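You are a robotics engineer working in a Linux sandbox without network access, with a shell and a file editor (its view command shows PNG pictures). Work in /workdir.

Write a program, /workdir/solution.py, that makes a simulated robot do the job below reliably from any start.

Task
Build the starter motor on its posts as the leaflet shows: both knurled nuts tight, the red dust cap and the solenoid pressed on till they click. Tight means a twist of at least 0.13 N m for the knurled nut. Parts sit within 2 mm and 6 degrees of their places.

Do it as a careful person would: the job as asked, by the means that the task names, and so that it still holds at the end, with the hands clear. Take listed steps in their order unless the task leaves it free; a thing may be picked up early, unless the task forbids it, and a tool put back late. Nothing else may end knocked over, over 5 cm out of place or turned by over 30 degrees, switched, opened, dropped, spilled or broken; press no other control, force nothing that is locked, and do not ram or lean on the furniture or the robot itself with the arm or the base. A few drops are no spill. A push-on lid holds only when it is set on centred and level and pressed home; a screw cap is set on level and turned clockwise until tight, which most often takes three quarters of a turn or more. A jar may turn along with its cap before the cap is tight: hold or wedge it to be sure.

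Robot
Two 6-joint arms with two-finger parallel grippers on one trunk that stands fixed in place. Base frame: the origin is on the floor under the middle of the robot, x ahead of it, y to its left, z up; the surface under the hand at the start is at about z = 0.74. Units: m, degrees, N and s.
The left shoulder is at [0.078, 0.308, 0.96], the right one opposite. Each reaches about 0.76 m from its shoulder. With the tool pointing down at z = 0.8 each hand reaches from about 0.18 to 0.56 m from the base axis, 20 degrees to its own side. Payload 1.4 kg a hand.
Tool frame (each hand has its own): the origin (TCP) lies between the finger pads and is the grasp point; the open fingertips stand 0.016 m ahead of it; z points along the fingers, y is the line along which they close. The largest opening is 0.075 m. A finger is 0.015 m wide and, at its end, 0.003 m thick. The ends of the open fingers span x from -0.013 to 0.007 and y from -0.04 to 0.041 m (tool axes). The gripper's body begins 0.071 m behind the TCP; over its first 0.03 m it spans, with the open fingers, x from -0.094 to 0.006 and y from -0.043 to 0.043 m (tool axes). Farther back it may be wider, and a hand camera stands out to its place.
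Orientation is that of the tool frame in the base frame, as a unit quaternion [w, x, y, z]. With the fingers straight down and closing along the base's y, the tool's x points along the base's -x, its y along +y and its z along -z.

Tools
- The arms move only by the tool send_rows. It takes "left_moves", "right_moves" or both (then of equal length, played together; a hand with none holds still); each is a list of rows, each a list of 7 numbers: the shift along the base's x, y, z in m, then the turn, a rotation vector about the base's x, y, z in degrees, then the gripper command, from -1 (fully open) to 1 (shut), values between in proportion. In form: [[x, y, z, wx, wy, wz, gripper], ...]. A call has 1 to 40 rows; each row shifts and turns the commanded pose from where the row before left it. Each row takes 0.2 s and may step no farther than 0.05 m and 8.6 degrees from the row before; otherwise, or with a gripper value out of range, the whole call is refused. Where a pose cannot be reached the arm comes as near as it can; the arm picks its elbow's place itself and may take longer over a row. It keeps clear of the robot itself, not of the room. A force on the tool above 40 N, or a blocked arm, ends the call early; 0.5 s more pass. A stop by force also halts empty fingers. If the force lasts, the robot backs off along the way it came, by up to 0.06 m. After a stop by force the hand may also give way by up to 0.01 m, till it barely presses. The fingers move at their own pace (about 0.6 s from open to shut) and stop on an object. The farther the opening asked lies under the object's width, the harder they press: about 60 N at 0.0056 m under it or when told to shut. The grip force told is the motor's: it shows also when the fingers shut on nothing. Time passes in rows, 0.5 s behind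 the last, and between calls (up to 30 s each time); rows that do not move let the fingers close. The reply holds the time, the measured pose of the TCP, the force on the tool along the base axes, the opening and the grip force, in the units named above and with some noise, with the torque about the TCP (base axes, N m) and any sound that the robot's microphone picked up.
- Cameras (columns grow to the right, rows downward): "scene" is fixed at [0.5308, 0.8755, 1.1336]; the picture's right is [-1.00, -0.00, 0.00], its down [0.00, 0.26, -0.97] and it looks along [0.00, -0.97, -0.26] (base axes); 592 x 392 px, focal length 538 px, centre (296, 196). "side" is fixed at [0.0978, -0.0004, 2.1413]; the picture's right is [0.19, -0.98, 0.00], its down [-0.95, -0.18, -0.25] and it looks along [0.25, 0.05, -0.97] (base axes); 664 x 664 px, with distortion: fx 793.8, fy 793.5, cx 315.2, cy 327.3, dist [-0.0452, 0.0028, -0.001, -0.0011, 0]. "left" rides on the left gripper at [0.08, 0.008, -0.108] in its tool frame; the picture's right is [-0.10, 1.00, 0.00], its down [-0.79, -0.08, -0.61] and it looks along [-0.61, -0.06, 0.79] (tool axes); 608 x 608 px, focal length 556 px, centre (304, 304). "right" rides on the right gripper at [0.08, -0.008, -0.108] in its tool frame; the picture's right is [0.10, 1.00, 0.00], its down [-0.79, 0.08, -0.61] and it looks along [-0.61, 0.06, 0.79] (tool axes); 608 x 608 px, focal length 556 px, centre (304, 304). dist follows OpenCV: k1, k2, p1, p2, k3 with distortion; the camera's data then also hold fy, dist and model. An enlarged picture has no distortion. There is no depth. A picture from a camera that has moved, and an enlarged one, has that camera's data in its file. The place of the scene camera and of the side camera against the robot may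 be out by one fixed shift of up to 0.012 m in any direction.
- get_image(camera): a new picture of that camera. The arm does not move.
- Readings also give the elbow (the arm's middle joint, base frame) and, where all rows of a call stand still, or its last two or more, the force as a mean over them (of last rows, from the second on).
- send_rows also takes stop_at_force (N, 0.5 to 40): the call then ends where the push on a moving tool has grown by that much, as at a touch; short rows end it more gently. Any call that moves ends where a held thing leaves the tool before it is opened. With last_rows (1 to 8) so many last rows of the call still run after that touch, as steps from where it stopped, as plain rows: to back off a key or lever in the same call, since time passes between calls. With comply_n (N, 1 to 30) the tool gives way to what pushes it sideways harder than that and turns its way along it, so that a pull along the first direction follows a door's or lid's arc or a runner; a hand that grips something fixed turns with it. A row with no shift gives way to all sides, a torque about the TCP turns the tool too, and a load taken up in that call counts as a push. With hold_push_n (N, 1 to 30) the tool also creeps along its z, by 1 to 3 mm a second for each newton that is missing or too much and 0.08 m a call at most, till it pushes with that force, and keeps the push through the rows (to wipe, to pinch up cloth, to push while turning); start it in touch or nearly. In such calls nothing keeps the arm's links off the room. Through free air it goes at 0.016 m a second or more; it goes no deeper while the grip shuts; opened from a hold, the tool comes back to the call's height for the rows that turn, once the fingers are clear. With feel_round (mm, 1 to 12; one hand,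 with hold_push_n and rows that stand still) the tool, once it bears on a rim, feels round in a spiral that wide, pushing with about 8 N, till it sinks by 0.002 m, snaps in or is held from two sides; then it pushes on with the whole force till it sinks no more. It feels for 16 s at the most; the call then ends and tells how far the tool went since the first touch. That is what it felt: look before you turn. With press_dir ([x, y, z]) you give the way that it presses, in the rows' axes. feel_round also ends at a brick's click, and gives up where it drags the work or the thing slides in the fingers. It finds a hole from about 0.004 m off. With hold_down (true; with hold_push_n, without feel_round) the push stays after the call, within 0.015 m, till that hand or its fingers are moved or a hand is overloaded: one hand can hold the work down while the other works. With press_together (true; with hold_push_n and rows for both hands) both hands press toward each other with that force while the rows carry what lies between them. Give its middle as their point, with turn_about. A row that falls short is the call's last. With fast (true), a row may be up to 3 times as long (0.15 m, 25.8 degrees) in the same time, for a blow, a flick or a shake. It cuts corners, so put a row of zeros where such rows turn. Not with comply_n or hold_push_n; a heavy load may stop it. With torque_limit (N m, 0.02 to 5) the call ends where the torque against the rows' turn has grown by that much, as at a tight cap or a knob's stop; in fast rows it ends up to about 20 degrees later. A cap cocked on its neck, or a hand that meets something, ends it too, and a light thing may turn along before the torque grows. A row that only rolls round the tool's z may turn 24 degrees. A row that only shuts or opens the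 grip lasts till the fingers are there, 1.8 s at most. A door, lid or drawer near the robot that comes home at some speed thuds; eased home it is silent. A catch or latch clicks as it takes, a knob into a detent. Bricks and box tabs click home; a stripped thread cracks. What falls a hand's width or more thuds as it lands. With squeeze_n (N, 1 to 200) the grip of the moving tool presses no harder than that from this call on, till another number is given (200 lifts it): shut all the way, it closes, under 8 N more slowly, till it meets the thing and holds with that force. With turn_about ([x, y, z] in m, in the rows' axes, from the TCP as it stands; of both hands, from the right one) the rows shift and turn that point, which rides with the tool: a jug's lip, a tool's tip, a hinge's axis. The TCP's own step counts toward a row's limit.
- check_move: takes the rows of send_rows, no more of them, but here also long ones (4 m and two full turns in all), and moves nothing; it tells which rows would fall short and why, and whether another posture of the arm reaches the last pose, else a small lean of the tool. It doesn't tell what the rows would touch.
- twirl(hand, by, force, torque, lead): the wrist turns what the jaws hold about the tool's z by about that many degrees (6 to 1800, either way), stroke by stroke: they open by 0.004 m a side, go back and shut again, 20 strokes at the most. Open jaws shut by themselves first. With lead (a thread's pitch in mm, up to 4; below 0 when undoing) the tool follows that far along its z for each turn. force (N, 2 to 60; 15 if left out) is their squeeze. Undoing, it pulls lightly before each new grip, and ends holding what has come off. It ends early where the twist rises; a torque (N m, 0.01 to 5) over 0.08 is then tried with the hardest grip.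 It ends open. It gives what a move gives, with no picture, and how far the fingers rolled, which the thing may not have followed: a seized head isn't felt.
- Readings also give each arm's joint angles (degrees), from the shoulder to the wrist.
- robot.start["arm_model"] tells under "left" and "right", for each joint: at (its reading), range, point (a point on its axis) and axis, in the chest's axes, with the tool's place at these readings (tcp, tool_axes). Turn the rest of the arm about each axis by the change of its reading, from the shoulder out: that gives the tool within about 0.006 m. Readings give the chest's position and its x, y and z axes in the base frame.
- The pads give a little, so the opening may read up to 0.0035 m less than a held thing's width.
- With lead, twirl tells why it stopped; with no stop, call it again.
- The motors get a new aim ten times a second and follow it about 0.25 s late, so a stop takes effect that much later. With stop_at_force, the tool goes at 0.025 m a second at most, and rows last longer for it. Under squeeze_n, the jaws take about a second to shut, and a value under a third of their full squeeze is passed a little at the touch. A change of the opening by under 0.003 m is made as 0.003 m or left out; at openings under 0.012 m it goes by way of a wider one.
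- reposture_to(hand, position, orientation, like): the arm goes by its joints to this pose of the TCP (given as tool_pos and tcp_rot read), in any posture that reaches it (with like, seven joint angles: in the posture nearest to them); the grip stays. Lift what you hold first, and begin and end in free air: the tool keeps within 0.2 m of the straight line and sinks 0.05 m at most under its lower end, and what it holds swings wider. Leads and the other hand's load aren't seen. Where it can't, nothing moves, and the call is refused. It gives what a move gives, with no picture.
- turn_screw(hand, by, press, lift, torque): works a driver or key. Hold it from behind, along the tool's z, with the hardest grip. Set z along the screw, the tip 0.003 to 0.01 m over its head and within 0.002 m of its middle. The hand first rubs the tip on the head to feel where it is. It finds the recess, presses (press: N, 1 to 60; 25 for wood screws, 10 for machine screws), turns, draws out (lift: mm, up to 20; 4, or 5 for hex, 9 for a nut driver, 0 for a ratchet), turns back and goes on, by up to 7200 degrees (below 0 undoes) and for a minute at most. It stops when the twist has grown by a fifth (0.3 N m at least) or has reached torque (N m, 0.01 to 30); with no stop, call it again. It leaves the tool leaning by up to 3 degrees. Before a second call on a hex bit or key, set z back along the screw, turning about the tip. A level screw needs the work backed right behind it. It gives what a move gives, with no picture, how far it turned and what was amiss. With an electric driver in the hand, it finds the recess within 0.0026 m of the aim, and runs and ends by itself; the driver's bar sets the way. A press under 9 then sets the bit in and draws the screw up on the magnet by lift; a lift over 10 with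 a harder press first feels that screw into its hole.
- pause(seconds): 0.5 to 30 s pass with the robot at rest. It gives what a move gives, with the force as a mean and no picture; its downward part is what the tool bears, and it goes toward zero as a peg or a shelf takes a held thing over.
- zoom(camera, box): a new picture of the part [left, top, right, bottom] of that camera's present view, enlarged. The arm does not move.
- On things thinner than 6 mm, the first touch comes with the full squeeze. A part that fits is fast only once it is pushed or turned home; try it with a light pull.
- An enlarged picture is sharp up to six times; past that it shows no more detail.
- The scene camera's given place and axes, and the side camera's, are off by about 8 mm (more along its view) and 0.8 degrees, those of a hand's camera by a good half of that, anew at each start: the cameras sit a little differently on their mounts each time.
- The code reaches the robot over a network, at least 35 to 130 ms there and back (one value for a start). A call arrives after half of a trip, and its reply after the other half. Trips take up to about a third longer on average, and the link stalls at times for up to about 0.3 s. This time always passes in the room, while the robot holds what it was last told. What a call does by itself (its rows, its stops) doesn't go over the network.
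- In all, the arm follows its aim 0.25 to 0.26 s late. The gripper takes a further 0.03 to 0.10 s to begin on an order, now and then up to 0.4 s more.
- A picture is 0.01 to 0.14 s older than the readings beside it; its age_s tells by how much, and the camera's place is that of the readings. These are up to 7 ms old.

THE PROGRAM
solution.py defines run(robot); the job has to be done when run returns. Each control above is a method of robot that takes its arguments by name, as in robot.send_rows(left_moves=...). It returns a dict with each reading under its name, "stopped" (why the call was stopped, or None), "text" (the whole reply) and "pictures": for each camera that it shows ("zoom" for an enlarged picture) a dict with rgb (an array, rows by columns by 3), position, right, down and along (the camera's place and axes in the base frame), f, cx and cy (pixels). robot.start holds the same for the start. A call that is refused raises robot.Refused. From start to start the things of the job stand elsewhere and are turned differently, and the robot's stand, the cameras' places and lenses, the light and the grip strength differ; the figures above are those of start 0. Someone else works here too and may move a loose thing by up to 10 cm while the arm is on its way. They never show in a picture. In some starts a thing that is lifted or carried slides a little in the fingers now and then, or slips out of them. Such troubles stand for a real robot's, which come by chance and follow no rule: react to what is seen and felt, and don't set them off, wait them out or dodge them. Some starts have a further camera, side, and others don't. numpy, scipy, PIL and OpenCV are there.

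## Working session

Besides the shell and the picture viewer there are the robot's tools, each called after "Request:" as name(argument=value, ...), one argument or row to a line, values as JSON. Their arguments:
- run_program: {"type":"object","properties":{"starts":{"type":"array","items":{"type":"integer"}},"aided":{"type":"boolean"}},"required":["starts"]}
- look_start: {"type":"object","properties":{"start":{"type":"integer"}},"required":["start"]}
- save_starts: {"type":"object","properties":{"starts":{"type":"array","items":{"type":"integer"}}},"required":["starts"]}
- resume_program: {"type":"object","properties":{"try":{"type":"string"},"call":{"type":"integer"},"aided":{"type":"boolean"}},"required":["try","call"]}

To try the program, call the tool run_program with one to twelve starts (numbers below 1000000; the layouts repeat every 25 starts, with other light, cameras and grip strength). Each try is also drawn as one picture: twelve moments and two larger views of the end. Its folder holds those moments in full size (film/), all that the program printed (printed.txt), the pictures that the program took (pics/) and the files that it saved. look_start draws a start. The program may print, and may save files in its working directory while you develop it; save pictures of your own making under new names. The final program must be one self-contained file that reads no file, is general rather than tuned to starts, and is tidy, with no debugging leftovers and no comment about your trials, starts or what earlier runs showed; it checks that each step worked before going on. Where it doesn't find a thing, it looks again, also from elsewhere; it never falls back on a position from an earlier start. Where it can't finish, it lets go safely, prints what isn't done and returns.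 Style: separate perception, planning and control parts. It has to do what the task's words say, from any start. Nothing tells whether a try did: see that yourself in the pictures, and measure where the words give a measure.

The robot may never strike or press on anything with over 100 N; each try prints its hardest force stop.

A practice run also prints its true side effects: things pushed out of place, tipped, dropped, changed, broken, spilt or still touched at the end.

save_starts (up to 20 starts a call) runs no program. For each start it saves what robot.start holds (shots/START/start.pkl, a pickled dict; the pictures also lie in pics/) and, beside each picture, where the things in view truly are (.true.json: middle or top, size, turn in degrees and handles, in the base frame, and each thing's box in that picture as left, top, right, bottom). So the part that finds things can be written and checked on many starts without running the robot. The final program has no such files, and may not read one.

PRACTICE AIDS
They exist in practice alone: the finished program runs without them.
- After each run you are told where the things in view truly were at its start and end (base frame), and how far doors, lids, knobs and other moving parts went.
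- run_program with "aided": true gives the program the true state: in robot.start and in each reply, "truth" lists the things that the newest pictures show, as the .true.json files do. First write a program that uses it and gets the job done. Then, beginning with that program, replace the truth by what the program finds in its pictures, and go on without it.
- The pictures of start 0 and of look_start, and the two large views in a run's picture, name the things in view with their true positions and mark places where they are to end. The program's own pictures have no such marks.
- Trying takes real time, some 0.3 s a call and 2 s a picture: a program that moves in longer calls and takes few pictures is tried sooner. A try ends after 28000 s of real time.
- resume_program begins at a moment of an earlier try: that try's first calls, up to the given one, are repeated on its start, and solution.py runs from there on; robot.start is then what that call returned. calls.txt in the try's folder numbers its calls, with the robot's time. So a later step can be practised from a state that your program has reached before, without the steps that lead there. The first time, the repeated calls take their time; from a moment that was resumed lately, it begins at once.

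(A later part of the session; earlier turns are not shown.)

```bash
cd /workdir && cat src/h_grasps.py
```

```text
from g_world import *

SPIN_STEP, PAD_LENGTH = 15, 26 * MM
TYPICAL_SQUEEZE_COST = 0.3
# A planet has to stand out so far under the fingertips to catch its pin before they meet the ring's rim.
PLANET_LEAD = 4.8 * MM


def leaning_tool(azimuth, tilt):
    """Tool axes with the fingers leaning from straight down toward a heading, closing level."""
    z = heading(azimuth) * math.sin(math.radians(tilt)) - EZ * math.cos(math.radians(tilt))
    y = heading(azimuth + 90)
    return np.column_stack([cross(y, z), y, z])


def spins(turns):
    poses = np.tile(np.eye(4), (len(turns), 1, 1))
    poses[:, :3, :3] = Rotation.from_euler("z", np.reshape(turns, (-1, 1)), degrees=True).as_matrix()
    return poses


def symmetries(kind):
    """The motions that leave a part looking the same."""
    turns = spins(np.arange(0, 360, kind.period or SPIN_STEP))
    return np.concatenate([turns, end_for_end(kind) @ turns]) if kind.flips else turns


def spun_toward(kind, T, other):
    """Of the poses in which a part looks as it does at T, the one that is turned most like another."""
    poses = T @ spins(np.arange(0, 360, kind.period or 2))
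    return poses[np.einsum("nij,ij->n", poses[:, :3, :3], other[:3, :3]).argmax()]


def end_for_end(kind):
    return pose(turn(EX, 180), EZ * kind.height)


# An aim of the tool at a hold is a row of: its turn about the part's axis, its tilt, a point of its pads (mm from their
# middle, and from their tips), and the height on the part (mm) that this point is put at.
def usual_aims(kind, hold):
    span = hold.z1 - hold.z0
    heights = np.arange(hold.z0 - 4, hold.z1 + 6, 1.5) if span < 15 else np.linspace(hold.z0 + 4, hold.z1 - 4, 6)
    turns = [a for a in hold.turns or range(0, 360, SPIN_STEP) if a < (kind.period or 1)]
    aims = list(itertools.product(turns, range(-130, 141, 10), [0], [5] + [13] * (span > 11), heights))
    if kind in (NUT, SPRING):
        aims += itertools.product([0], (-140, -130, -120, 120, 130, 140), [0], [2.5], heights)
    if kind is FORK and hold.width < 10:
        aims += itertools.product(turns, [k * tilt for k in (-1, 1) for tilt in range(60, 121, 10)], [0], [2], heights)
    if kind is PLANET:
        aims += itertools.product([0], range(-45, -9, 5), [-4.8], [0], [hold.z1 - 2.3])
    return np.array(aims, float)


def random_aims(hold, seed, count=20000):
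    rng = np.random.default_rng(seed)
    turns = rng.choice(hold.turns, count) if hold.turns else rng.uniform(0, 360, count)
    return np.c_[turns, rng.uniform((-180, -4, 0.3, hold.z0 - 2), (180, 4, 9, hold.z1 + 2), (count, 4))]


def aimed_tools(hold, aims):
    """The poses of the tool, in the part's frame, for some aims at a hold."""
    turns, tilt, aside, depth, height = aims.T
    tools = np.tile(np.eye(4), (len(aims), 1, 1))
    axes = Rotation.from_rotvec(hold.skew, degrees=True) * Rotation.from_euler("ZY", np.c_[turns, 180 - tilt], degrees=True)
    tools[:, :3, :3] = axes.as_matrix()
    points = spins(turns)[:, :3, :2] @ hold.at + np.outer(height, EZ)
    tools[:, :3, 3] = (points - axes.apply(np.c_[aside, 0 * aside, 16 - depth])) * MM
    return tools


def skew_slack(hold):
    """How much farther apart the pads may bear for closing askew. A round hold is the same from all round its axis."""
    if hold.turns:
        return math.radians(np.linalg.norm(hold.skew)) * PAD_LENGTH
    return math.radians(np.linalg.norm(hold.skew[:2])) * min((hold.z1 - hold.z0) * MM, PAD_LENGTH)


def pad_contact(hold, aims):
    """Length (mm) and middle height of the line along which the pads touch a hold, allowing for a small miss."""
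    _, tilt, aside, depth, height = aims.T[..., None]
    heights, lengths = np.arange(hold.z0 + 0.25, hold.z1, 0.5), []
    sin, cos = np.sin(np.radians(tilt)), np.cos(np.radians(tilt))
    for miss in (-1.5, 1.5, 0):
        x, z = aside - miss * cos - (heights - height) * sin, 16 - depth + miss * sin - (heights - height) * cos
        front, back = (np.interp(z, FINGER_SECTIONS[::-1, 0], FINGER_SECTIONS[::-1, k]) for k in (1, 2))
        touching = (np.abs(z) < 16) & (x < front) & (x > np.maximum(back, -12))
        lengths.append(0.5 * touching.sum(1))
    return np.min(lengths, 0), touching @ heights / np.maximum(touching.sum(1), 1)


# A way to hold a part: the tool's pose in the part's frame, its cost, the width and the height at which the pads bear,
# the tool's tilt, whether only the corners of the fingers hold, and how much narrower the grip may turn out.
Grip = namedtuple("Grip", "tool cost width contact tilt shallow slack", defaults=(0.0,))


def least_contact(kind, hold):
    return min(1.2 if kind is PLANET else 3.5 if kind.grams > 12 else 2.5, hold.z1 - hold.z0 - 0.8)


def grips_at(kind, hold, aims, least):
    """The grips for those of some aims at a hold that give a least length (mm) of contact."""
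    length, height = pad_contact(hold, aims)
    tools, width = aimed_tools(hold, aims), hold.width * MM + skew_slack(hold)
    part = Obstacles([(kind.shape, np.eye(4))])

    def clear(rows, *misses):
        for miss in misses:
            if rows.any():
                rows[rows] = part.clearance(raised(tools[rows], EZ * miss * MM), width + 2 * MM, width + 4 * MM, enough=MM) > 0.3 * MM
        return rows

    good = clear(length >= least, 0)
    forgiving = clear(good.copy(), -1.2, 1.2)
    _, tilt, _, depth, _ = aims.T
    cost = (1 + kind.grams / 140) * (2 / np.maximum(length, 1) - 0.08) + 0.15 * (depth < 10) + 0.5 * ~forgiving
    cost += 0.4 * bool(hold.at[1] and not hold.turns) + 0.03 * np.linalg.norm(hold.skew)
    return [Grip(tools[k], cost[k], width, height[k] * MM, tilt[k], depth[k] == 0, skew_slack(hold)) for k in np.flatnonzero(good)]


class Grips:
    """Some grips on a kind of part, as arrays. Each makes a group with those that differ only by the part's symmetry."""

    def __init__(self, kind, grips, taken=False):
        motions, self.taken = symmetries(kind), taken
        self.listed, self.groups, self.group = grips, len(grips), np.repeat(np.arange(len(grips)), len(motions))
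        tools, self.cost, self.width, self.contact, self.tilt, self.shallow, slack = (np.array(column)[self.group] for column in zip(*grips))
        self.tools, self.shut = np.tile(motions, (len(grips), 1, 1)) @ tools, self.width - slack


@functools.lru_cache(2)
def grips_of(kind):
    return Grips(kind, [grip for hold in kind.holds for grip in grips_at(kind, hold, usual_aims(kind, hold), least_contact(kind, hold))])


class Load(Thing):
    """A part in a hand: its pose in the tool frame, and the grip that it was taken with."""

    def __init__(self, kind, T, grip):
        super().__init__(kind, T)
        self.grip, self.width = grip, grip.width

    def grips(self):
        """The grip as it is now."""
        return Grips(self.kind, [self.grip._replace(tool=inv(self.T), cost=0.0)], taken=True)


def raised(tools, by):
    tools = np.array(tools)
    tools[..., :3, 3] += by
    return tools


def raised_along(tool, shifts):
    return raised(np.tile(tool, (len(shifts), 1, 1)), shifts)


def comes_from_above(tools):
    return (np.abs(tools[:, 2, 1]) < 0.55) & (tools[:, 2, 2] < 0.2)


def reach_cost(hand, tools):
    """How awkward tool poses are for an arm; infinite where it can't take them."""
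    q, margin = solve_joints(hand, tools)
    cost = 2.0 / np.maximum(margin, 1) + 0.3 * (np.abs(q[:, 4] - 90) / 60) ** 2 + 0.1 * (q[:, 5] / 100) ** 2
    cost += (np.maximum(55 - q[:, 2], 0) / 16) ** 2
    room = trunk_gap(hand, tools)
    return np.where((margin > 4.5) & (room > 3 * MM), cost + 0.5 * (room < 18 * MM), np.inf)


# How the hand comes to a part or leaves it: the grip used, how far above the pose the part is let go, the opening,
# the straight way of the open hand into free air, and that of the hand with the part once it has lifted it free.
Access = namedtuple("Access", "cost index lift opening way carry")


def headroom(others, shape, T):
    """How far a part has to rise from a pose to come free of any holder that it is in, and of all else close round it."""
    points = others.points.reshape(-1, 3)
    level = points * [1, 1, 0] + EZ * apply(T, shape.middle)[2]
    around = shape.hull_distance(apply(inv(T), level)) < 3 * MM
    return max(points[around, 2].max(initial=0) - apply(T, shape.skin)[:, 2].min() + 5 * MM, 10 * MM)


class Setting:
    """A part, and all that is in the way of a hand that moves it."""

    def __init__(self, world, thing):
        self.world, self.thing, self.others = world, thing, world.obstacles(without=thing)


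class Site:
    """A pose of a part, and what each grip costs there. The costs are guesses until they have been checked.

    At a tight site, as on the motor, the hand keeps only a little distance from other things."""

    def __init__(self, setting, T, step=None, grips=None, tight=False):
        self.setting, self.world, self.thing, self.others = setting, setting.world, setting.thing, setting.others
        self.T, self.up, self.step, self.grips = T, T[2, :3], step, grips or grips_of(self.thing.kind)
        self.headroom = (step.gates[0].height - step.seat[2] + 12) * MM if step else headroom(self.others, self.thing.kind.shape, T)
        self.lifts = np.unique(np.linspace(0, step.slide if step else 0, 8).round()) * MM
        if self.thing.kind is PLANET and step:
            self.lifts = self.lifts[-1:]
        self.tight = tight or self.world.on_motor(apply(T, self.thing.kind.shape.middle))
        self.least, self.margins = (0.7 * MM, (2.0, 4.0)) if self.tight else (2.5 * MM, (5.0, 9.0))
        self.checked, self.costs = {}, {hand: self.guess(hand) for hand in HANDS}

    def tools(self, rows):
        return self.T @ self.grips.tools[rows]

    def guess(self, hand):
        tools, kind = self.T @ self.grips.tools, self.thing.kind
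        cost = np.full(len(tools), np.inf)
        least, most = self.step.tilts if self.step else ANY_TILT
        rows = np.flatnonzero(comes_from_above(tools) & (self.grips.tilt >= least) & (self.grips.tilt <= most))
        if self.step and kind is PLANET:
            rows = rows[self.grips.shallow[rows]]
            rows = rows[transformed(self.grips.tools[rows], gripper_points(self.grips.width[rows]))[..., 2].min(1) > PLANET_LEAD]
        cost[rows] = reach_cost(hand, tools[rows]) * (1 + self.grips.shallow[rows])
        if self.step and kind is PLANET:
            cost += 0.06 * np.maximum(-15 - self.grips.tilt, 0)
        if not self.step and not self.grips.taken:
            rows = np.flatnonzero(np.isfinite(cost) & self.grips.shallow)
            cost[rows[~self.can_touch_down(tools[rows])]] = np.inf
        rows = np.flatnonzero(np.isfinite(cost))
        cost[rows] += 0.5 * reach_cost(hand, raised(tools[rows], EZ * self.headroom))
        above_ground = ground_clearance(self.world, tools[rows], self.grips.width[rows] + 2 * self.margins[0] * MM)
        cost[rows] += np.where(above_ground > 1.4 * MM, 2 * MM / np.maximum(above_ground, MM) - 0.05, np.inf)
        cost += 1.2 * self.world.failures_near(hand, tools)
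        moment = 0.12 * kind.grams * np.abs(self.grips.contact - kind.height / 2) * math.hypot(*self.T[:2, 2])
        return cost + 1.5 * np.abs(tools[:, 2, 1]) + moment + moment ** 3 + TYPICAL_SQUEEZE_COST

    def can_touch_down(self, tools):
        """Whether the fingertips can be set on the ground round a part that lies flat, with nothing else touching."""
        world, middle = self.world, apply(self.T, self.thing.kind.shape.middle)
        level = world.ground(middle)
        if abs(self.T[2, 2]) < 0.99 or middle[2] - level > 8 * MM or not len(tools):
            return np.zeros(len(tools), bool)
        points = transformed(tools, gripper_points(np.full(len(tools), 30 * MM)))
        sink = points[..., 2].min(1) - level
        heights = points[..., 2] - sink[:, None]
        free = (heights > world.ground(points, 7 * MM) - 0.1 * MM) & ((heights > level + MM) | (world.ground(points, -3 * MM) >= level))
        return free.all(1) & (self.others.clearance(raised(tools, -np.outer(sink, EZ)), 16 * MM, 30 * MM, enough=3 * MM) > 2 * MM)

    def best_of_groups(self, hand):
        return self.costs[hand].reshape(self.grips.groups, -1).min(1)

    def check(self, hand, group):
        """The best access with a grip of a group, or None where checking it has made it dearer."""
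        rows = np.flatnonzero((self.grips.group == group) & np.isfinite(self.costs[hand]))
        rows = rows[np.argsort(self.costs[hand][rows])]
        if (hand, rows[0]) in self.checked:
            return self.checked[hand, rows[0]]
        cramped = self.others.wrist_clearance(hand, self.tools(rows)) < 2 * MM
        if cramped.any():
            self.costs[hand][rows[cramped]] = np.inf
            return None
        rows = np.array([k for k in rows[:8] if (hand, k) not in self.checked])
        widths, shut = self.grips.width[rows], self.grips.shut[rows]
        least, margins = self.least, self.margins
        best = {}
        for lift, margin in itertools.product(self.lifts[::-1], margins):
            live = np.array([(lift, margin) == (self.lifts[-1], margins[0]) or k in best for k in rows])
            openings = np.minimum(widths[live] + 2 * margin * MM, FULL_OPENING)
            room = self.others.clearance(raised(self.tools(rows[live]), EZ * lift), shut[live], openings, enough=8 * MM)
            for k, opening, space in zip(rows[live], openings, room):
                cost = least / max(space, 1e-4) * 1.5 + 1.2 * lift / max(self.lifts[-1], 15 * MM) + 0.1 * (margin == margins[0])
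                if space > least and (k not in best or cost < best[k][0]):
                    best[k] = cost, lift, opening
        for k in rows:
            crowding, *ways = self.ways_out(hand, k, *best[k][1:]) if k in best else [np.inf]
            self.costs[hand][k] += crowding + best.get(k, [0])[0] - TYPICAL_SQUEEZE_COST
            self.checked[hand, k] = Access(self.costs[hand][k], k, *best[k][1:], *ways) if crowding < np.inf else None
        return None

    def ways_out(self, hand, index, lift, opening):
        """The cost of the ways into free air, and these ways: that of the open hand, and that of the hand with the part."""
        tool, width, shape = self.tools(index), self.grips.width[index], self.thing.kind.shape
        crowding, way = way_out(hand, raised(tool, EZ * lift), opening, [self.others, Obstacles([(shape, self.T)])])
        rising = raised_along(tool, np.outer(np.linspace(lift, self.headroom, 6)[1:], EZ))
        if way is None or self.others.clearance(rising, self.grips.shut[index], width, enough=2 * MM).min() < 0.8 * MM:
            return np.inf, None, None
        more, carry = way_out(hand, rising[-1], width, [self.others], (shape, inv(self.grips.tools[index])))
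        return crowding + more, way, carry


def way_out(hand, tool, opening, obstacles, load=None):
    """The cost of the best straight way that takes a hand into free air (up, back along its fingers, or aslant), and that
    way. The farther the hand is on it, the more room it should have from the first of the obstacles."""
    closing, back = tool[:3, 1], -tool[:3, 2]
    lengths = np.array([4, 10, 18, 28, 40, 55, 70, 85, 100, 120, 140, 160]) * MM
    aside, wanted, best = unit(cross(closing, EZ)), np.minimum(0.7 * MM + 0.1 * lengths, 7 * MM), (np.inf, None)
    for direction in [unit(EZ - closing[2] * closing), back, unit(back + EZ)] + [unit(EZ + k * aside) for k in (1, -1)]:
        tools = raised_along(tool, np.outer(lengths, direction))
        rooms = [some.clearance(tools, opening, opening, load) for some in obstacles]
        room = np.min([obstacles[0].wrist_clearance(hand, tools), *rooms], 0)
        good = np.minimum.accumulate(room) > (2.5 if load else 0.7) * MM
        good &= np.minimum.accumulate(solve_joints(hand, tools)[1]) > 3
        good &= (np.minimum.accumulate(room[::-1])[::-1] > 11 * MM) & (lengths > 25 * MM)
        if good.any():
            cost = 0.6 * max((wanted / rooms[0])[:good.argmax() + 1].max() - 1, 0)
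            best = (cost, direction * lengths[good.argmax()]) if cost < best[0] - 0.2 else best
        if best[0] < 0.2:
            break
    return best


def within_reach(site, tools):
    """Which of some tool poses, in the frame of a part, either hand can take where the part lies."""
    tools = site.T @ tools
    rows = np.flatnonzero(comes_from_above(tools))
    return rows[np.isfinite(np.minimum(*(reach_cost(hand, tools[rows]) for hand in HANDS)))]


def has_room(site, tools, width, slack=0.0):
    """Whether an open hand has room at each of some tool poses, in the frame of a part."""
    tools, shut = site.T @ tools, np.broadcast_to(width, len(tools))
    opening = shut + slack + 2 * site.margins[0] * MM
    free = ground_clearance(site.world, tools, opening) > 1.4 * MM
    if free.any():
        free[free] = site.others.clearance(tools[free], shut[free], opening[free], enough=3 * MM) > site.least
    return free


def end_grips(site, count=12000):
    """Grips on the two ends of a short, round part that lies on its side."""
    kind = site.thing.kind
    if kind not in (NUT, PLANET, CAP, SPRING, PINION) or abs(site.T[2, 2]) > 0.5:
        return []
    face = min(hold.width for hold in kind.holds) / 2 * MM
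    turns, beyond, aside = np.random.default_rng(0).uniform((0, -face, -face - 5 * MM), (360, face, face + 5 * MM), (count, 3)).T
    overlap = 0.8 * face - np.hypot(np.maximum(np.abs(aside) - 5.4 * MM, 0), np.maximum(-beyond, 0))
    across = pose(np.column_stack([EY, EZ, EX]), EZ * kind.height / 2 - EX * 16 * MM)
    tools = spins(turns) @ raised_along(across, np.c_[beyond, aside, 0 * aside])
    rows = within_reach(site, tools)
    rows = rows[(overlap[rows] > 3 * MM) & has_room(site, tools[rows], kind.height)]
    costs = 0.8 + (np.abs(aside) - beyond) / face / 2
    return [Grip(tools[k], costs[k], kind.height, kind.height / 2, 90, False) for k in rows[np.argsort(costs[rows])][:40]]


def pinched(points):
    """How wide some points (n, m, 3) in the tool frame are between the pads, their middle, and how far the two places
    that the pads meet are from facing each other."""
    x, y, z = points.transpose(2, 0, 1)
    between = (z < 16 * MM) & (x < 5.4 * MM) & (x > np.maximum(0.9 * z - 19.8 * MM, -12 * MM))
    ends = [np.where(between, side * y, -np.inf).max(1) for side in (1, -1)]
    met = [between & (side * y > end[:, None] - 0.8 * MM) for side, end in zip((1, -1), ends)]
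    high, low = ((points * some[..., None]).sum(1) / np.maximum(some.sum(1), 1)[:, None] for some in met)
    return np.maximum(ends[0] + ends[1], 0), (high + low) / 2, np.hypot(*(high - low).T[::2])


def pinches(site, count=12000):
    """Grips that take a light part by whatever of it comes between the fingertips, and hold though they miss a little."""
    kind, rng, grips = site.thing.kind, np.random.default_rng(0), []
    skin = np.vstack([kind.shape.skin, kind.shape.edges()[:, :3]])
    skin = skin[np.unique(np.round(skin / MM), axis=0, return_index=True)[1]]
    tools = np.array([pose(R, kind.shape.middle - R[:, 2] * 14 * MM) for R in Rotation.random(count, rng).as_matrix()])
    rows = within_reach(site, tools)
    tools = tools[np.resize(rows, count if len(rows) else 0)]
    tools = raised(tools, rng.choice(skin, len(tools)) - kind.shape.middle + rng.normal(0, 2 * MM, (len(tools), 3)))
    for some in np.array_split(tools, 40):
        points = localized(some, skin)
        widths, middles, skews = pinched(points)
        changes = np.ptp([pinched(points + miss * 1.2 * MM)[0] for miss in (EX, -EX, EZ, -EZ)], axis=0)
        some = raised(some, some[:, :3, 1] * middles[:, 1:2])
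        costs = 1 + changes / (2 * MM) + 3 * skews / np.maximum(widths, MM)
        rows = np.flatnonzero((widths > 3 * MM) & (changes < 3 * MM) & (skews < 0.35 * widths + MM) & (middles[:, 2] > 0))
        for k in rows[has_room(site, some[rows], widths[rows], 2 * MM)]:
            grips.append(Grip(some[k], costs[k], widths[k] + 2 * MM, kind.height / 2, 90, False, 4 * MM))
    return grips and Grips(kind, sorted(grips, key=lambda grip: grip.cost)[:60])


def spare_grips(site, skews=(0,) * 8):
    """Grips for a loose part that is hard to get at: those of very many, drawn at random, that fit where it lies.

    They may be askew about the vertical by some angles. Then the part turns into line, or is held by its corners."""
    kind, fitting = site.thing.kind, end_grips(site)
    for hold, (seed, skew) in itertools.product(kind.holds, enumerate(skews)):
        hold = hold._replace(skew=site.up * skew)
        aims, least = random_aims(hold, seed), least_contact(kind, hold) * (0.6 if site.tight and kind.grams < 12 else 1)
        tools = aimed_tools(hold, aims)
        rows = within_reach(site, tools)[:3000]
        rows = rows[pad_contact(hold, aims[rows])[0] >= least][:1500]
        rows = rows[has_room(site, tools[rows], hold.width * MM, skew_slack(hold))][:25]
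        fitting += grips_at(kind, hold, aims[rows], least) if len(rows) else []
    return fitting and Grips(kind, fitting)


class InHand:
    """The start of a route for a part that a hand holds already."""

    def __init__(self, world, hand, load):
        self.setting, self.hand, self.grips, self.up = Setting(world, load), hand, load.grips(), -load.T[2, :3]

    def best_of_groups(self, hand):
        return np.array([0.0 if hand == self.hand else np.inf])

    def check(self, hand, group):
        return True


Transfer = namedtuple("Transfer", "cost hand source target take give")


def transfer_costs(source, target):
    style = source.grips.cost.reshape(source.grips.groups, -1)[:, 0]
    return np.array([style + source.best_of_groups(hand) + target.best_of_groups(hand) for hand in HANDS])


def best_transfer(source, target, at_most=np.inf):
    """The cheapest way to carry a part from one site to another in one grip."""
    while True:
        costs = transfer_costs(source, target)
        side, group = np.unravel_index(costs.argmin(), costs.shape)
        if not costs[side, group] < at_most:
            return None
        give = target.check(HANDS[side], group)
        take = give and source.check(HANDS[side], group)
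        if take:
            return Transfer(costs[side, group], HANDS[side], source, target, take, give)
```

```bash
cd /workdir && cat scratch/t_fk.py scratch/t_fk2.py dev/stub.py dev/devjob.py
```

```text
from t_route import *
job=restore('/workdir/runs/054_start99/s1.pkl'); devnote.HOOK[0]=lambda *a,**k:None; w=job.world
th=next(t for t in w.loose if t.kind is FORK)
if __name__=='__main__':
    print(th.T, w.board_top, ((th.middle[:2]-w.board)@w.bench[:2,:2])/MM)
    t0=time.time(); tr=job.way_to_fetch(STEPS[1]); print(time.time()-t0)
    g=tr.source.grips.listed[tr.source.grips.group[tr.take.index]]
    print(tr.source.thing.kind.name,tr.source.tight,tr.take,g._replace(tool=None)); T=g.tool; print('tool in part',T[:3,:3],'tip',apply(T,EZ*16*MM)/MM); T=tr.source.tools(tr.take.index); print('tool',T[:3,:3],apply(T,EZ*16*MM)/MM,solve_joints(tr.hand,T))
    d=restore('/workdir/runs/054_start99/n/076.pkl'); print(d.saved['shapes'][0][0])
from t_fk import *
def desc(G,site):
    if not G: return 'none'
    s=Site(site.setting,site.T,grips=G,tight=site.tight); out=[]
    for k in np.argsort(G.cost)[:6]:
        acc={}
        for h in HANDS:
            for _ in range(3):
                a=np.isfinite(s.best_of_groups(h)[G.group[k]]) and s.check(h,G.group[k])
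                if a: acc[h]=round(a.cost,1); break
        T=G.tools[k]; out.append('   c%.1f w%.1f y%s tip%s z%s %s'%(G.cost[k],G.width[k]/MM,T[:3,1],apply(T,EZ*16*MM)/MM,(site.T@T)[:3,2],acc))
    return '%d\n'%len(G.cost)+'\n'.join(out)
for alone in (0,1):
    if alone: w.loose=[th]
    for tight in (False,True):
        site=Site(Setting(w,th),th.T,tight=tight); print('== alone',alone,'tight',tight)
        for sk in (0,15,30): print('skew',sk,desc(spare_grips(site,[sk,-sk]*4),site))
        print('pinch',desc(pinches(site),site),flush=True)
import sys
sys.path.insert(0, '/workdir/dev')
from devjob import drive
def run(robot):
    drive(robot)
"""The job with notes and overlay pictures, for practice runs."""
import sys,os,time,pickle,traceback
for p in ('src','dev','tools'): sys.path.insert(0,'/workdir/'+p)
from p_job import *
import devnote
from montage import montage
np.set_printoptions(precision=2,suppress=True,linewidth=200)
LOG=open('notes.txt','w')
def devlog(*w): print(*w,file=LOG,flush=True)
def draw(v,items,occ):
    im=(255*(v.rgb[:,:,::-1]/255.)**.75).astype(np.uint8).copy()
    for (sh,T),col in zip(items,((0,255,0),(255,0,255),(0,255,255))):
        P=seen_edges(sh,T,v,occ+[b for b in items if b[0] is not sh],most=1500)[0]
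        for u in v.project(apply(T,P)): cv2.circle(im,(int((u[0]-.5)*16),int((u[1]-.5)*16)),10,col,-1,cv2.LINE_AA,4)
    return im
class DevJob(Job):
    count=0
    def __init__(self,robot):
        super().__init__(robot); devnote.HOOK[0]=self.note
    def note(self,tag,views=(),shapes=(),**kw):
        self.count+=1; out=[]
        for k,x in kw.items():
            if k=='fit': out.append('score %s n %s'%(x.scores,x.counts.astype(int)))
            elif k in('moved','miss','sd'): out.append('%s %s'%(k,np.r_[x[:3]/MM,np.degrees(x[3:])]))
            else: out.append('%s %s'%(k,x))
        devlog('%3d %.1f'%(self.count,self.rig.reply['t']),tag,*out)
        if views:
            os.makedirs('n',exist_ok=True)
            ims=[draw(v,[(sh,Ts[i]) for sh,Ts in shapes],[]) for i,v in enumerate(views)]
            cv2.imwrite('n/%03d_%s.jpg'%(self.count,tag.replace(' ','_')),np.hstack(ims),[1,88])
            dump(self,'n/%03d.pkl'%self.count,views=list(views),shapes=[Ts for _,Ts in shapes])
BYNAME={k.name:k for k in KINDS}; BYNAME['starter armature']=ARMATURE
import copyreg
def kind_named(n): return BYNAME[n]
copyreg.pickle(Kind,lambda k:(kind_named,(k.name,)))
def unpack_view(d,jpg):
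    v=View.__new__(View); v.__dict__=d; v.rgb=cv2.imdecode(jpg,1); v.paint_maps={}; v.hands=[]; v.__dict__.setdefault('balance',None); return v
copyreg.pickle(View,lambda v:(unpack_view,({k:x for k,x in v.__dict__.items() if k not in('rgb','store','paint_maps','hands')},cv2.imencode('.jpg',np.ascontiguousarray(v.rgb),[1,96,cv2.IMWRITE_JPEG_SAMPLING_FACTOR,cv2.IMWRITE_JPEG_SAMPLING_FACTOR_444])[1])))
def dump(job,name,**more):
    w=job.world; sh=w._shape; w._shape=(-1,None)
    pickle.dump(dict(world=w,arms=job.rig.arms,cal=job.calibration.__dict__,lenses={h:View(np.zeros((8,8,3),np.uint8),v.f,v.centre,v.camera) for h,v in job.sight.lenses.items()},reply={k:v for k,v in job.rig.reply.items() if k!='pictures'},count=job.count,
        balances=job.sight.balances,table=job.scout.table,last_seen=job.last_seen,nuts_tight=job.nuts_tight,**more),open(name,'wb')); w._shape=sh
def restore(name,robot=None):
    d=pickle.load(open(name,'rb')); job=DevJob.__new__(DevJob); job.robot=robot; job.count=d['count']
    for v in d['lenses'].values(): v.rgb=np.zeros((608,608,3),np.uint8); v.size=np.array([608,608])
    job.calibration=Calibration.__new__(Calibration); job.calibration.__dict__=d['cal']; job.calibration.adopt(job.calibration.state)
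    job.rig=Rig.__new__(Rig); job.rig.__dict__.update(robot=robot,calibration=job.calibration,reply=d['reply'],arms=d['arms'],heard='')
    job.world=d['world']; job.sight=Sight.__new__(Sight); job.sight.__dict__.update(robot=robot,rig=job.rig,calibration=job.calibration,lenses=d['lenses'],world=job.world,balances=d.get('balances',{}))
    job.mover=Mover(job.rig,job.calibration,job.world); devnote.HOOK[0]=job.note; job.scout=Scout(job); job.scout.table=d.get('table'); job.last_seen=d.get('last_seen',{}); job.nuts_tight=d.get('nuts_tight',False)
    for k,x in World(np.eye(4)).__dict__.items(): job.world.__dict__.setdefault(k,x)
    for v in d.get('views',()): v.hands=job.sight.hands(v.posture.hand)
    job.saved=d; job.seat_sights=itertools.cycle(globals().get("SEAT_SIGHTS",())); return job
class Counting:
    """wraps the robot, counts calls"""
    def __init__(s,robot,n=0): s._r=robot; s.start=robot.start; s.Refused=robot.Refused; s.n=n; s.real=0; s.log=[]; s.job=None
    def __getattr__(s,k):
        f=getattr(s._r,k)
        def g(**kw):
            t=time.time(); r=f(**kw); s.n+=1; s.real+=time.time()-t; s.last=r
            s.log.append(dict(n=s.n,real=time.time()-t,call=k,kw=kw,reply={a:b for a,b in r.items() if a not in('pictures','truth')},postures=s.job and {h:a.posture for h,a in s.job.rig.arms.items()},aims=s.job and {h:(a.aim.copy(),a.way.copy()) for h,a in s.job.rig.arms.items()}))
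            return r
        return g
def drive(robot,state=None,last=18,patch=None):
    """state: None (from the start) or a pkl to restore"""
    import resource
    t0=time.time(); robot=Counting(robot)
    if state:
        job=restore(state,robot); robot.n=job.saved['call']; job.rig.take_reply(robot.start)
        for h in HANDS: job.rig.resync(h)
    else: job=DevJob(robot)
    robot.job=job
    def stamp(tag):
        dump(job,f'{tag}.pkl',call=robot.n); devlog('STEP',tag,'call',robot.n,'t %.0f real %.0f in calls %.0f cpu %.0f MB %d'%(job.rig.reply['t'],time.time()-t0,robot.real,time.process_time(),resource.getrusage(0).ru_maxrss//1000))
    class Enough(Exception): pass
    def build(step):
        i=len(job.world.built); stamp(f's{i}')
        if i>=last: raise Enough
        Job.build(job,step)
    def tighten(): stamp('nuts'); Job.tighten(job)
    def find(kinds,area):
        V=job.scout.views; before=list(job.world.loose); ok=Scout.find(job.scout,kinds,area); loose=job.world.loose; job.world.loose=before
        dump(job,'find%03d.pkl'%job.count,views=V,kinds=kinds,area=area); job.world.loose=loose
        devlog('FOUND',', '.join('%s %.2f %s t%.0f'%(t.kind.name,t.score,(t.middle/MM).round().astype(int),angle_between(t.T[:3,2],EZ)) for t in loose if t not in before)); return ok
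    job.build,job.tighten,job.scout.find=build,tighten,find
    try:
        if patch: patch(job)
        try:
            if not state: job.prepare()
            job.assemble(); devlog('DONE')
        except Stuck as trouble: devlog('GAVE UP',trouble,job.left_to_do()[:1]); dump(job,'crash.pkl',call=robot.n)
        job.stand_clear()
    except Enough: pass
    except Exception:
        devlog('CRASH',traceback.format_exc()); dump(job,'crash.pkl',call=robot.n)
    stamp('end'); pickle.dump(robot.log,open('log.pkl','wb'))
import glob,json
def views_of_run(run,cal):
    """all hand-camera pictures of a run (not resumed) with poses by a calibration"""
    d='/workdir/runs/'+run; L=pickle.load(open(d+'/log.pkl','rb')); files=[f for f in sorted(glob.glob(d+'/pics/*.png')) if '/000_' not in f]; out=[]; last=None
    for e in L:
        if e['call'] in('get_image','zoom'):
            f=files.pop(0); j=json.load(open(f[:-4]+'.json')); h=e['kw']['camera']
            if h not in HANDS: continue
            p=e.get('postures',{}).get(h) or Posture(h,joint_reading(last,h),0)
            v=View(cv2.imread(f)[:,:,::-1].copy(),j['f'],(j['cx'],j['cy']),cal.camera(p)); v.posture=p; v.width=last[h+'_width']; v.file=f; out.append(v)
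        elif 'left_width' in e['reply']: last=e['reply']
    return out
```

```bash
cd /workdir && cat src/p_job.py src/n_handling.py
```

```text
from o_insertion import *

ATTEMPTS, SEARCHES = 20, 6
SEAT_SIGHTS = (0, 0.7), (50, 0.55), (-40, 0.85), (-50, 0.5), (30, 0.8)


class Job:
    """Builds the motor step by step, and tries again where something goes wrong."""

    def __init__(self, robot):
        self.robot = robot
        self.calibration = Calibration(robot.start)
        self.world = World(self.calibration.bench())
        self.rig = Rig(robot, self.calibration)
        self.sight = Sight(robot, self.rig, self.calibration, self.world)
        self.mover = Mover(self.rig, self.calibration, self.world)
        self.scout = Scout(self)
        self.last_seen, self.nuts_tight = {}, False
        self.seat_sights = itertools.cycle(SEAT_SIGHTS)

    def holder(self):
        return next((hand for hand in HANDS if self.rig.arms[hand].load), None)

    def way_to_fetch(self, step):
        """The first move for the handiest loose part of a step's kind, or else for another that is in its way."""
        world = self.world
        things = [thing for thing in world.loose if thing.kind is step.kind]
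        things = [thing for thing in things if world.on_motor(thing.middle)] or things
        plans = [next_transfer(Site(Setting(world, thing), thing.T), step) for thing in things]
        transfer = min(plans, key=lambda plan: plan[1])[0]
        for thing in things:
            if transfer is None and not world.on_motor(thing.middle) and thing.score > CLEAR_CREDIT:
                transfer = awkward_move(world, thing, step)
        if transfer is None:
            world.doubt(things[0])
            raise Lost(step.kind, things[0].middle, "can't be gripped where it seems to lie")
        return transfer

    def plan(self, step, direct):
        """The next move toward doing a step. Unless it may be direct, a held part is set down first."""
        if hand := self.holder():
            here = InHand(self.world, hand, self.rig.arms[hand].load)
            transfer = (here.setting.thing.kind is step.kind and next_transfer(here, step, direct)[0]) or way_down(here)
            if transfer is None:
                raise Stuck(f"there is no way to set the {here.setting.thing.kind.name} down")
        else:
            transfer = self.way_to_fetch(step)
        note("==", kind=transfer.target.thing.kind.name, hand=transfer.hand, cost=round(transfer.cost, 1), tilt=transfer.target.grips.tilt[transfer.give.index], lift=transfer.give.lift, direct=bool(transfer.target.step))
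        return transfer

    def perform(self, skill):
        """Runs a skill. The pose of the hand at which one has failed is shunned from then on."""
        try:
            return skill.run()
        except Stuck:
            self.world.failed_tools.append((skill.hand, skill.planned))
            raise

    def look_at_seat(self, step):
        """Views of a step's seat from both hands, each time from other places."""
        kind, views, (aside, steepness) = step.kind, [], next(self.seat_sights)
        points = apply(self.world.seat(step), np.array([heading(a) * kind.shape.girth * 0.8 + EZ * kind.height for a in range(0, 360, 45)]))
        for hand in HANDS:
            def preference(lines):
                length = np.linalg.norm(lines, axis=1)
                return 4 * length + np.abs(lines[:, 2] / length + steepness) + lines @ heading(SIDE[hand] * (90 + aside)) / length

            self.mover.park(other(hand))
            if self.mover.look_from(hand, points, (0.2, 0.25, 0.31), preference, self.world.motor()):
                views += self.sight.seat_views([hand], step)
        return views

    def check_seat(self, step, views):
        """Books a part as built if the views show it on its seat, and as loose if they show it near there."""
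        world, kind, seat = self.world, step.kind, self.world.seat(step)
        if kind is NUT:
            seat = shifted(seat, EZ * (NutInsertion.THREAD - step.seat[2]) * MM)
        self.last_seen[kind] = seat[:3, 3]
        for again in (False, True):
            views = self.look_at_seat(step) if again or not views else views
            fit = self.sight.measure_seated(kind, seat, views)
            seen = any(view.anchored for view in views) and fit.score > 0.45 + 0.1 * (kind is PLANET) and credit_for(kind, fit, views, world.motor()) > 0.25
            note("after", views, [(kind.shape, fit.seen_at), (world.motor_shape(), [world.bench] * 2)], fit=fit, moved=motion_between(seat, fit.T, seat[:3, 3]), anchors=np.array([v.anchor_score for v in views]), paint=round(painted(kind, fit, views, world.motor()), 2))
            if seen and is_seated(kind, fit.T, seat):
                world.built.append(Thing(kind, inv(world.bench) @ (fit.T if kind in LOOSELY_SEATED else seat)))
                if kind is PLANET:
                    world.turn_carrier(wrap(yaw_of(world.built[-1].middle), CARRIER.period))
                return True
        if seen:
            world.loose.append(Thing(kind, fit.T))
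        return False

    def recover(self, trouble):
        """Takes both hands back into free air after a trouble."""
        note("TROUBLE", trouble=trouble)
        print(f"Trying again, since {trouble}.")
        if isinstance(trouble, Lost):
            self.last_seen[trouble.kind] = trouble.where
        try:
            for hand, arm in self.rig.arms.items():
                if arm.grip > 0.99 and not arm.load:
                    self.rig.let_go(hand, arm.width + 10 * MM)
                self.mover.back_out(hand)
            if isinstance(trouble, NoWay):
                with contextlib.suppress(NoWay):
                    self.mover.park_both()
        except Stuck as further:
            self.recover(further)

    def is_missing(self, kind):
        known = self.world.built + self.world.loose + [arm.load for arm in self.rig.arms.values() if arm.load]
        return sum(thing.kind is kind for thing in known) < sum(step.kind is kind for step in STEPS)

    def find_again(self, step):
        """Looks for a lost part. Tells whether it has turned up on its seat."""
        where = self.last_seen.get(step.kind)
        if where is not None and np.linalg.norm((where - self.world.seat(step)[:3, 3])[:2]) < 0.03 and self.check_seat(step, []):
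            return True
        if self.is_missing(step.kind):
            self.scout.search(step.kind, where)
        return False

    def build(self, step):
        """Puts a part on its seat, by way of the board where it has to be gripped anew."""
        kind, world, failures, searches = step.kind, self.world, 0, 0
        world.failed_tools = []
        for _ in range(ATTEMPTS):
            searches += self.is_missing(kind)
            if searches > SEARCHES:
                break
            try:
                for lost in [lost for lost in self.last_seen if lost is not kind and self.is_missing(lost)]:
                    self.scout.search(lost, self.last_seen.pop(lost))
                if self.is_missing(kind) and self.find_again(step):
                    return
                transfer = self.plan(step, direct=failures < 2)
                if not self.holder():
                    failures = 0
                    self.perform(Picking(self, transfer))
                if transfer.target.step is None:
                    self.perform(SettingDown(self, transfer))
                elif self.check_seat(step, self.perform(INSERTIONS.get(kind, Insertion)(self, transfer))):
                    return
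            except Stuck as trouble:
                failures += 1 + isinstance(trouble, BadGrip)
                self.recover(trouble)
        raise Stuck(f"the {kind.name} could not be put in its place")

    def set_carrier(self):
        """Turns the carrier back to its place, where putting on the planets has moved it."""
        for attempt in range(7):
            try:
                self.sight.measure_planets(self.look_at_seat(*steps_of(CARRIER)))
                if abs(self.world.carrier_turn) < 3.5 + 0.3 * attempt:
                    return
                self.perform(Nudging(self))
            except Stuck as trouble:
                self.recover(trouble)
        if abs(self.world.carrier_turn) > 6:
            raise Stuck("the planet carrier could not be turned to its place")

    def tighten(self):
        """Runs both nuts down before either is pulled tight, so that the bracket stays level."""
        far, near = zip(steps_of(NUT), [thing for thing in self.world.built if thing.kind is NUT])
        for (step, nut), tight in ((far, False), (near, True), (far, True)):
            self.world.failed_tools = []
            for _ in range(8):
                try:
                    self.perform(Tightening(self, step, nut, tight))
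                    break
                except Stuck as trouble:
                    self.recover(trouble)
            else:
                raise Stuck("a nut could not be tightened")
        self.nuts_tight = True

    def prepare(self):
        self.scout.calibrate(view_of(self.robot.start["pictures"]["scene"]))
        self.scout.survey([step.kind for step in STEPS])

    def assemble(self):
        for step in STEPS[len(self.world.built):]:
            self.build(step)
            if step is steps_of(PLANET)[-1]:
                self.set_carrier()
            if step is steps_of(NUT)[-1]:
                self.tighten()

    def stand_clear(self):
        """Sets down whatever is still held, and parks both hands."""
        for _ in range(4):
            try:
                if hand := self.holder():
                    transfer = way_down(InHand(self.world, hand, self.rig.arms[hand].load))
                    if transfer:
                        self.perform(SettingDown(self, transfer))
                self.mover.park_both()
                return
            except Stuck as trouble:
                self.recover(trouble)

    def left_to_do(self):
        return [f"fit the {step.kind.name}" for step in STEPS[len(self.world.built):]] + ["tighten the nuts"] * (not self.nuts_tight)


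def run(robot):
    job = Job(robot)
    try:
        job.prepare()
        job.assemble()
    except Stuck as trouble:
        print(f"Stopped, since {trouble}. Not done: {', '.join(job.left_to_do())}.")
    else:
        print("The starter motor is built.")
    job.stand_clear()
from mm_scout import *


class Skill:
    """Something that one hand does in the course of a transfer."""

    def __init__(self, job, hand):
        self.rig, self.sight, self.mover, self.world = job.rig, job.sight, job.mover, job.world
        self.hand, self.arm = hand, job.rig.arms[hand]

    @property
    def tool(self):
        return self.rig.tool(self.hand)

    def let_go(self, opening):
        """Opens the fingers. Where something keeps them from it, they hold on to what they have."""
        load = self.arm.load
        self.rig.let_go(self.hand, opening)
        if load and self.arm.width < load.width + MM:
            self.rig.shut(self.hand, load.kind.squeeze)
            self.arm.hold(load)
            raise BadGrip(f"the fingers have no room to open from the {load.kind.name}")

    def withdraw(self, way):
        self.arm.exit = [self.tool[:3, 3] + way]
        self.rig.go_straight(self.hand, raised(self.tool, way), 0.012)
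        self.arm.exit = []


class Picking(Skill):
    """Takes up a loose part."""

    def __init__(self, job, transfer):
        super().__init__(job, transfer.hand)
        self.site, self.take, self.thing = transfer.source, transfer.take, transfer.source.thing
        self.grip, self.planned = self.site.grips.tools[self.take.index], self.site.tools(self.take.index)

    @property
    def goal(self):
        return self.thing.T @ self.grip

    def locate(self):
        """Measures the part from where the hand's camera is. Tells whether it was seen."""
        thing, kind = self.thing, self.thing.kind
        view = self.sight.picture(self.hand, thing.middle, kind.shape.radius + 15 * MM)
        occluders = self.world.bodies(without=thing)
        fit = self.sight.measure_thing(thing, view, 10)
        turned = refined(kind, fit.T, [view], occluders, stiffness((2, 2, 0.7), (2, 2, 10)))
        if gap(turned.T, fit.T)[1] > 10 and support(kind, turned, [view], occluders) > 1.08 * support(kind, fit, [view], occluders):
            fit = turned
        note("locate", [view], [(kind.shape, fit.seen_at)], fit=fit, moved=motion_between(thing.T, fit.T, thing.middle), paint=round(painted(kind, fit, [view], occluders), 2))
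        seen = fit.score > 0.62 or (fit.score > 0.35 and credit_for(kind, fit, [view], occluders) > 0.27)
        if seen:
            thing.T, self.arm.fix = spun_toward(kind, fit.T, thing.T), fit.T @ inv(fit.seen_at[0])
            if kind.stands and angle_between(thing.T[:3, 2], EZ) < 3 and not self.world.on_motor(thing.middle):
                thing.T = upright(thing.T, EZ * self.site.grips.contact[self.take.index])
        return seen

    def gone(self):
        self.world.doubt(self.thing)
        return Lost(self.thing.kind, self.thing.middle, "is not where it was")

    def inspect(self):
        thing, skin = self.thing, self.thing.kind.shape.skin

        def preference(lines):
            length = np.linalg.norm(lines, axis=1)
            return 4 * length + np.abs(lines[:, 2] / length + 0.75)

        if not self.mover.look_from(self.hand, apply(thing.T, skin[::len(skin) // 20 + 1]), (0.18, 0.23, 0.3), preference,
                                    self.world.bodies(without=thing)):
            raise Stuck(f"the {thing.kind.name} can't be seen")
        if not self.locate():
            raise self.gone()

    def approach(self):
        """Brings the open hand to the start of its way in, measuring the part from as near as it can."""
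        hand, take = self.hand, self.take
        nearer = [raised(self.goal, unit(take.way) * d) for d in np.arange(min(np.linalg.norm(take.way), 0.05), 0.012, -0.005)]
        shares = [self.sight.would_show(hand, tool, take.opening, self.thing) for tool in nearer]
        self.mover.make_room(hand, [self.goal, raised(self.goal, take.way)])
        doubted = self.world.is_doubted(self.thing)
        if max(shares) < 0.5 or doubted:
            self.inspect()
        self.mover.go_to(hand, raised(self.goal, take.way), take.opening)
        self.arm.exit = [self.tool[:3, 3]]
        if max(shares) >= 0.5:
            lookout = next(tool for tool, share in zip(nearer, shares) if share > max(shares) - 0.1)
            if gap(lookout, self.tool)[0] > 8 * MM:
                self.rig.go_straight(hand, lookout, 0.02, rest=1, free=True)
            if not self.locate() and not doubted:
                raise self.gone()
        distance, angle = gap(self.goal, self.planned)
        if distance > 9 * MM or angle > 12:
            raise Stuck(f"the {self.thing.kind.name} lies otherwise than was planned for")

    def feel_ground(self):
        """Sets the open fingertips lightly on the ground round the part, to learn how high the hand truly is."""
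        rig, hand, arm = self.rig, self.hand, self.arm
        spot = self.thing.middle - EZ * self.thing.kind.height / 2

        def over_ground(tool):
            return apply(tool, gripper_points(np.array([arm.width]))[0])[:, 2].min() - spot[2]

        sink = jacobian(hand, rig.joints(hand), spot)[2, 1]
        rig.go_straight(hand, raised(self.goal, -EZ * (over_ground(self.goal) + 3 * MM)), 0.006, rest=1)
        for _ in range(4):
            before = over_ground(self.tool)
            rig.step_joints(hand, SHOULDER_JOINT * 3 * MM / -sink, rest=1)
            error = over_ground(self.tool)
            note("touch", before=before / MM, error=error / MM, strain=arm.strain)
            if before - error < 0.7 * MM and arm.strain[1] > 0.25:
                break
        line = spot - apply(self.tool, self.rig.calibration.mount(hand)[:3, 3])
        arm.fix = shifted(arm.fix, line / -line[2] * np.clip(error + 0.2 * MM, -3.5 * MM, 3.5 * MM))
        rig.go_straight(hand, self.goal, 0.006, rest=2, free=True)

    def lift(self):
        """Takes the gripped part into free air. If that takes more force than its weight, the hand leaves it."""
        rig, hand, arm, take, gripped = self.rig, self.hand, self.arm, self.take, self.tool
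        lifted = raised(gripped, EZ * self.site.headroom)
        arm.exit = [lifted[:3, 3], lifted[:3, 3] + take.carry]
        for goal, stride in ((lifted, 0.008), (raised(lifted, take.carry), 0.015)):
            rig.go_straight(hand, goal, stride)
            note("lifted", lag=np.linalg.norm(jacobian(hand, arm.q, arm_chain(hand, arm.q)[0][:3, 3])[:3] @ arm.strain) / MM, strain=arm.strain)
            if arm.is_held_back(25 * MM):
                rig.go_straight(hand, gripped, 0.008, rest=1)
                self.let_go(take.opening)
                self.withdraw(take.way)
                raise Lost(self.thing.kind, self.thing.middle, "does not come free")
        arm.exit = []

    def run(self):
        rig, hand, arm, thing, take = self.rig, self.hand, self.arm, self.thing, self.take
        grip = self.site.grips.listed[self.site.grips.group[take.index]]
        self.approach()
        rig.go_straight(hand, raised(self.goal, unit(take.way) * 4 * MM), 0.015, rest=2, free=True)
        if grip.shallow:
            self.feel_ground()
        tolerances = (1.0, 1.0, 0.4, 3, 3, 4) if grip.shallow else (1.3, 1.3, 1.0, 2, 2, 3)
        rig.settle(hand, self.goal, EZ * 13 * MM, tolerances, 7)
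        note("at grip", miss=motion_between(self.tool, self.goal, self.goal[:3, 3]))
        rig.shut(hand, thing.kind.squeeze)
        note("shut", width=arm.width, miss=motion_between(self.tool, self.goal, self.goal[:3, 3]))
        width = np.clip(arm.width + 1.2 * MM, grip.width - grip.slack, grip.width)
        if abs(arm.width - width + 1.2 * MM) > 3.5 * MM or arm.width < 0.4 * width:
            self.let_go(take.opening)
            self.withdraw(take.way)
            raise Stuck(f"the grip has missed the {thing.kind.name}")
        held = inv(self.tool) @ thing.T
        arm.hold(Load(thing.kind, shifted(held, EY * (inv(self.grip) - held)[1, 3]), grip._replace(width=width, slack=0.0)))
        self.world.loose.remove(thing)
        self.lift()


class Placing(Skill):
    """Puts down what a hand holds."""

    def __init__(self, job, transfer):
        super().__init__(job, transfer.hand)
        self.site, self.give, self.load = transfer.target, transfer.give, self.arm.load
        self.planned = self.site.tools(self.give.index)
        if self.load.kind.flips and (self.planned @ self.load.T)[:3, 2] @ self.site.T[:3, 2] < 0:
            self.load.T = self.load.T @ end_for_end(self.load.kind)

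    def tool_for(self, T):
        """The tool pose that has the part at a pose, turned about its axis as near as it can be to the plan."""
        return spun_toward(self.load.kind, T, self.planned @ self.load.T) @ inv(self.load.T)


class SettingDown(Placing):
    """Sets a part down on the board, to be gripped anew."""

    def touch_down(self, goal):
        rig, hand = self.rig, self.hand
        rig.go_straight(hand, raised(goal, -EZ * 2 * MM), 0.004, rest=1)
        sink = jacobian(hand, rig.joints(hand), apply(goal, self.load.middle))[2, 1]
        for _ in range(5):
            before = self.tool[2, 3]
            rig.step_joints(hand, SHOULDER_JOINT * 3 * MM / -sink, rest=1)
            note("set", over=(self.tool[2, 3] - goal[2, 3]) / MM, strain=self.arm.strain)
            if before - self.tool[2, 3] < MM and self.arm.strain[1] > 0.25:
                break

    def run(self):
        rig, hand, give, kind = self.rig, self.hand, self.give, self.load.kind
        goal = self.tool_for(self.site.T)
        above = raised(goal, EZ * self.site.headroom)
        self.mover.make_room(hand, [goal, raised(above, give.carry)])
        self.mover.go_to(hand, raised(above, give.carry))
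        self.arm.exit = [above[:3, 3], self.tool[:3, 3]]
        rig.go_straight(hand, above, 0.012, rest=2, free=True)
        rig.settle(hand, above, self.load.middle, (4, 4, 3, 1.5, 1.5, 5), 2)
        if apply(self.site.T, kind.shape.skin)[:, 2].min() < self.world.board_top + 10 * MM:
            self.touch_down(goal)
        else:
            rig.go_straight(hand, goal, 0.004, rest=1)
        rest = come_to_rest(self.world, kind, self.tool @ self.load.T)
        self.let_go(give.opening)
        self.world.loose.append(Thing(kind, rest))
        self.withdraw(give.way)
```

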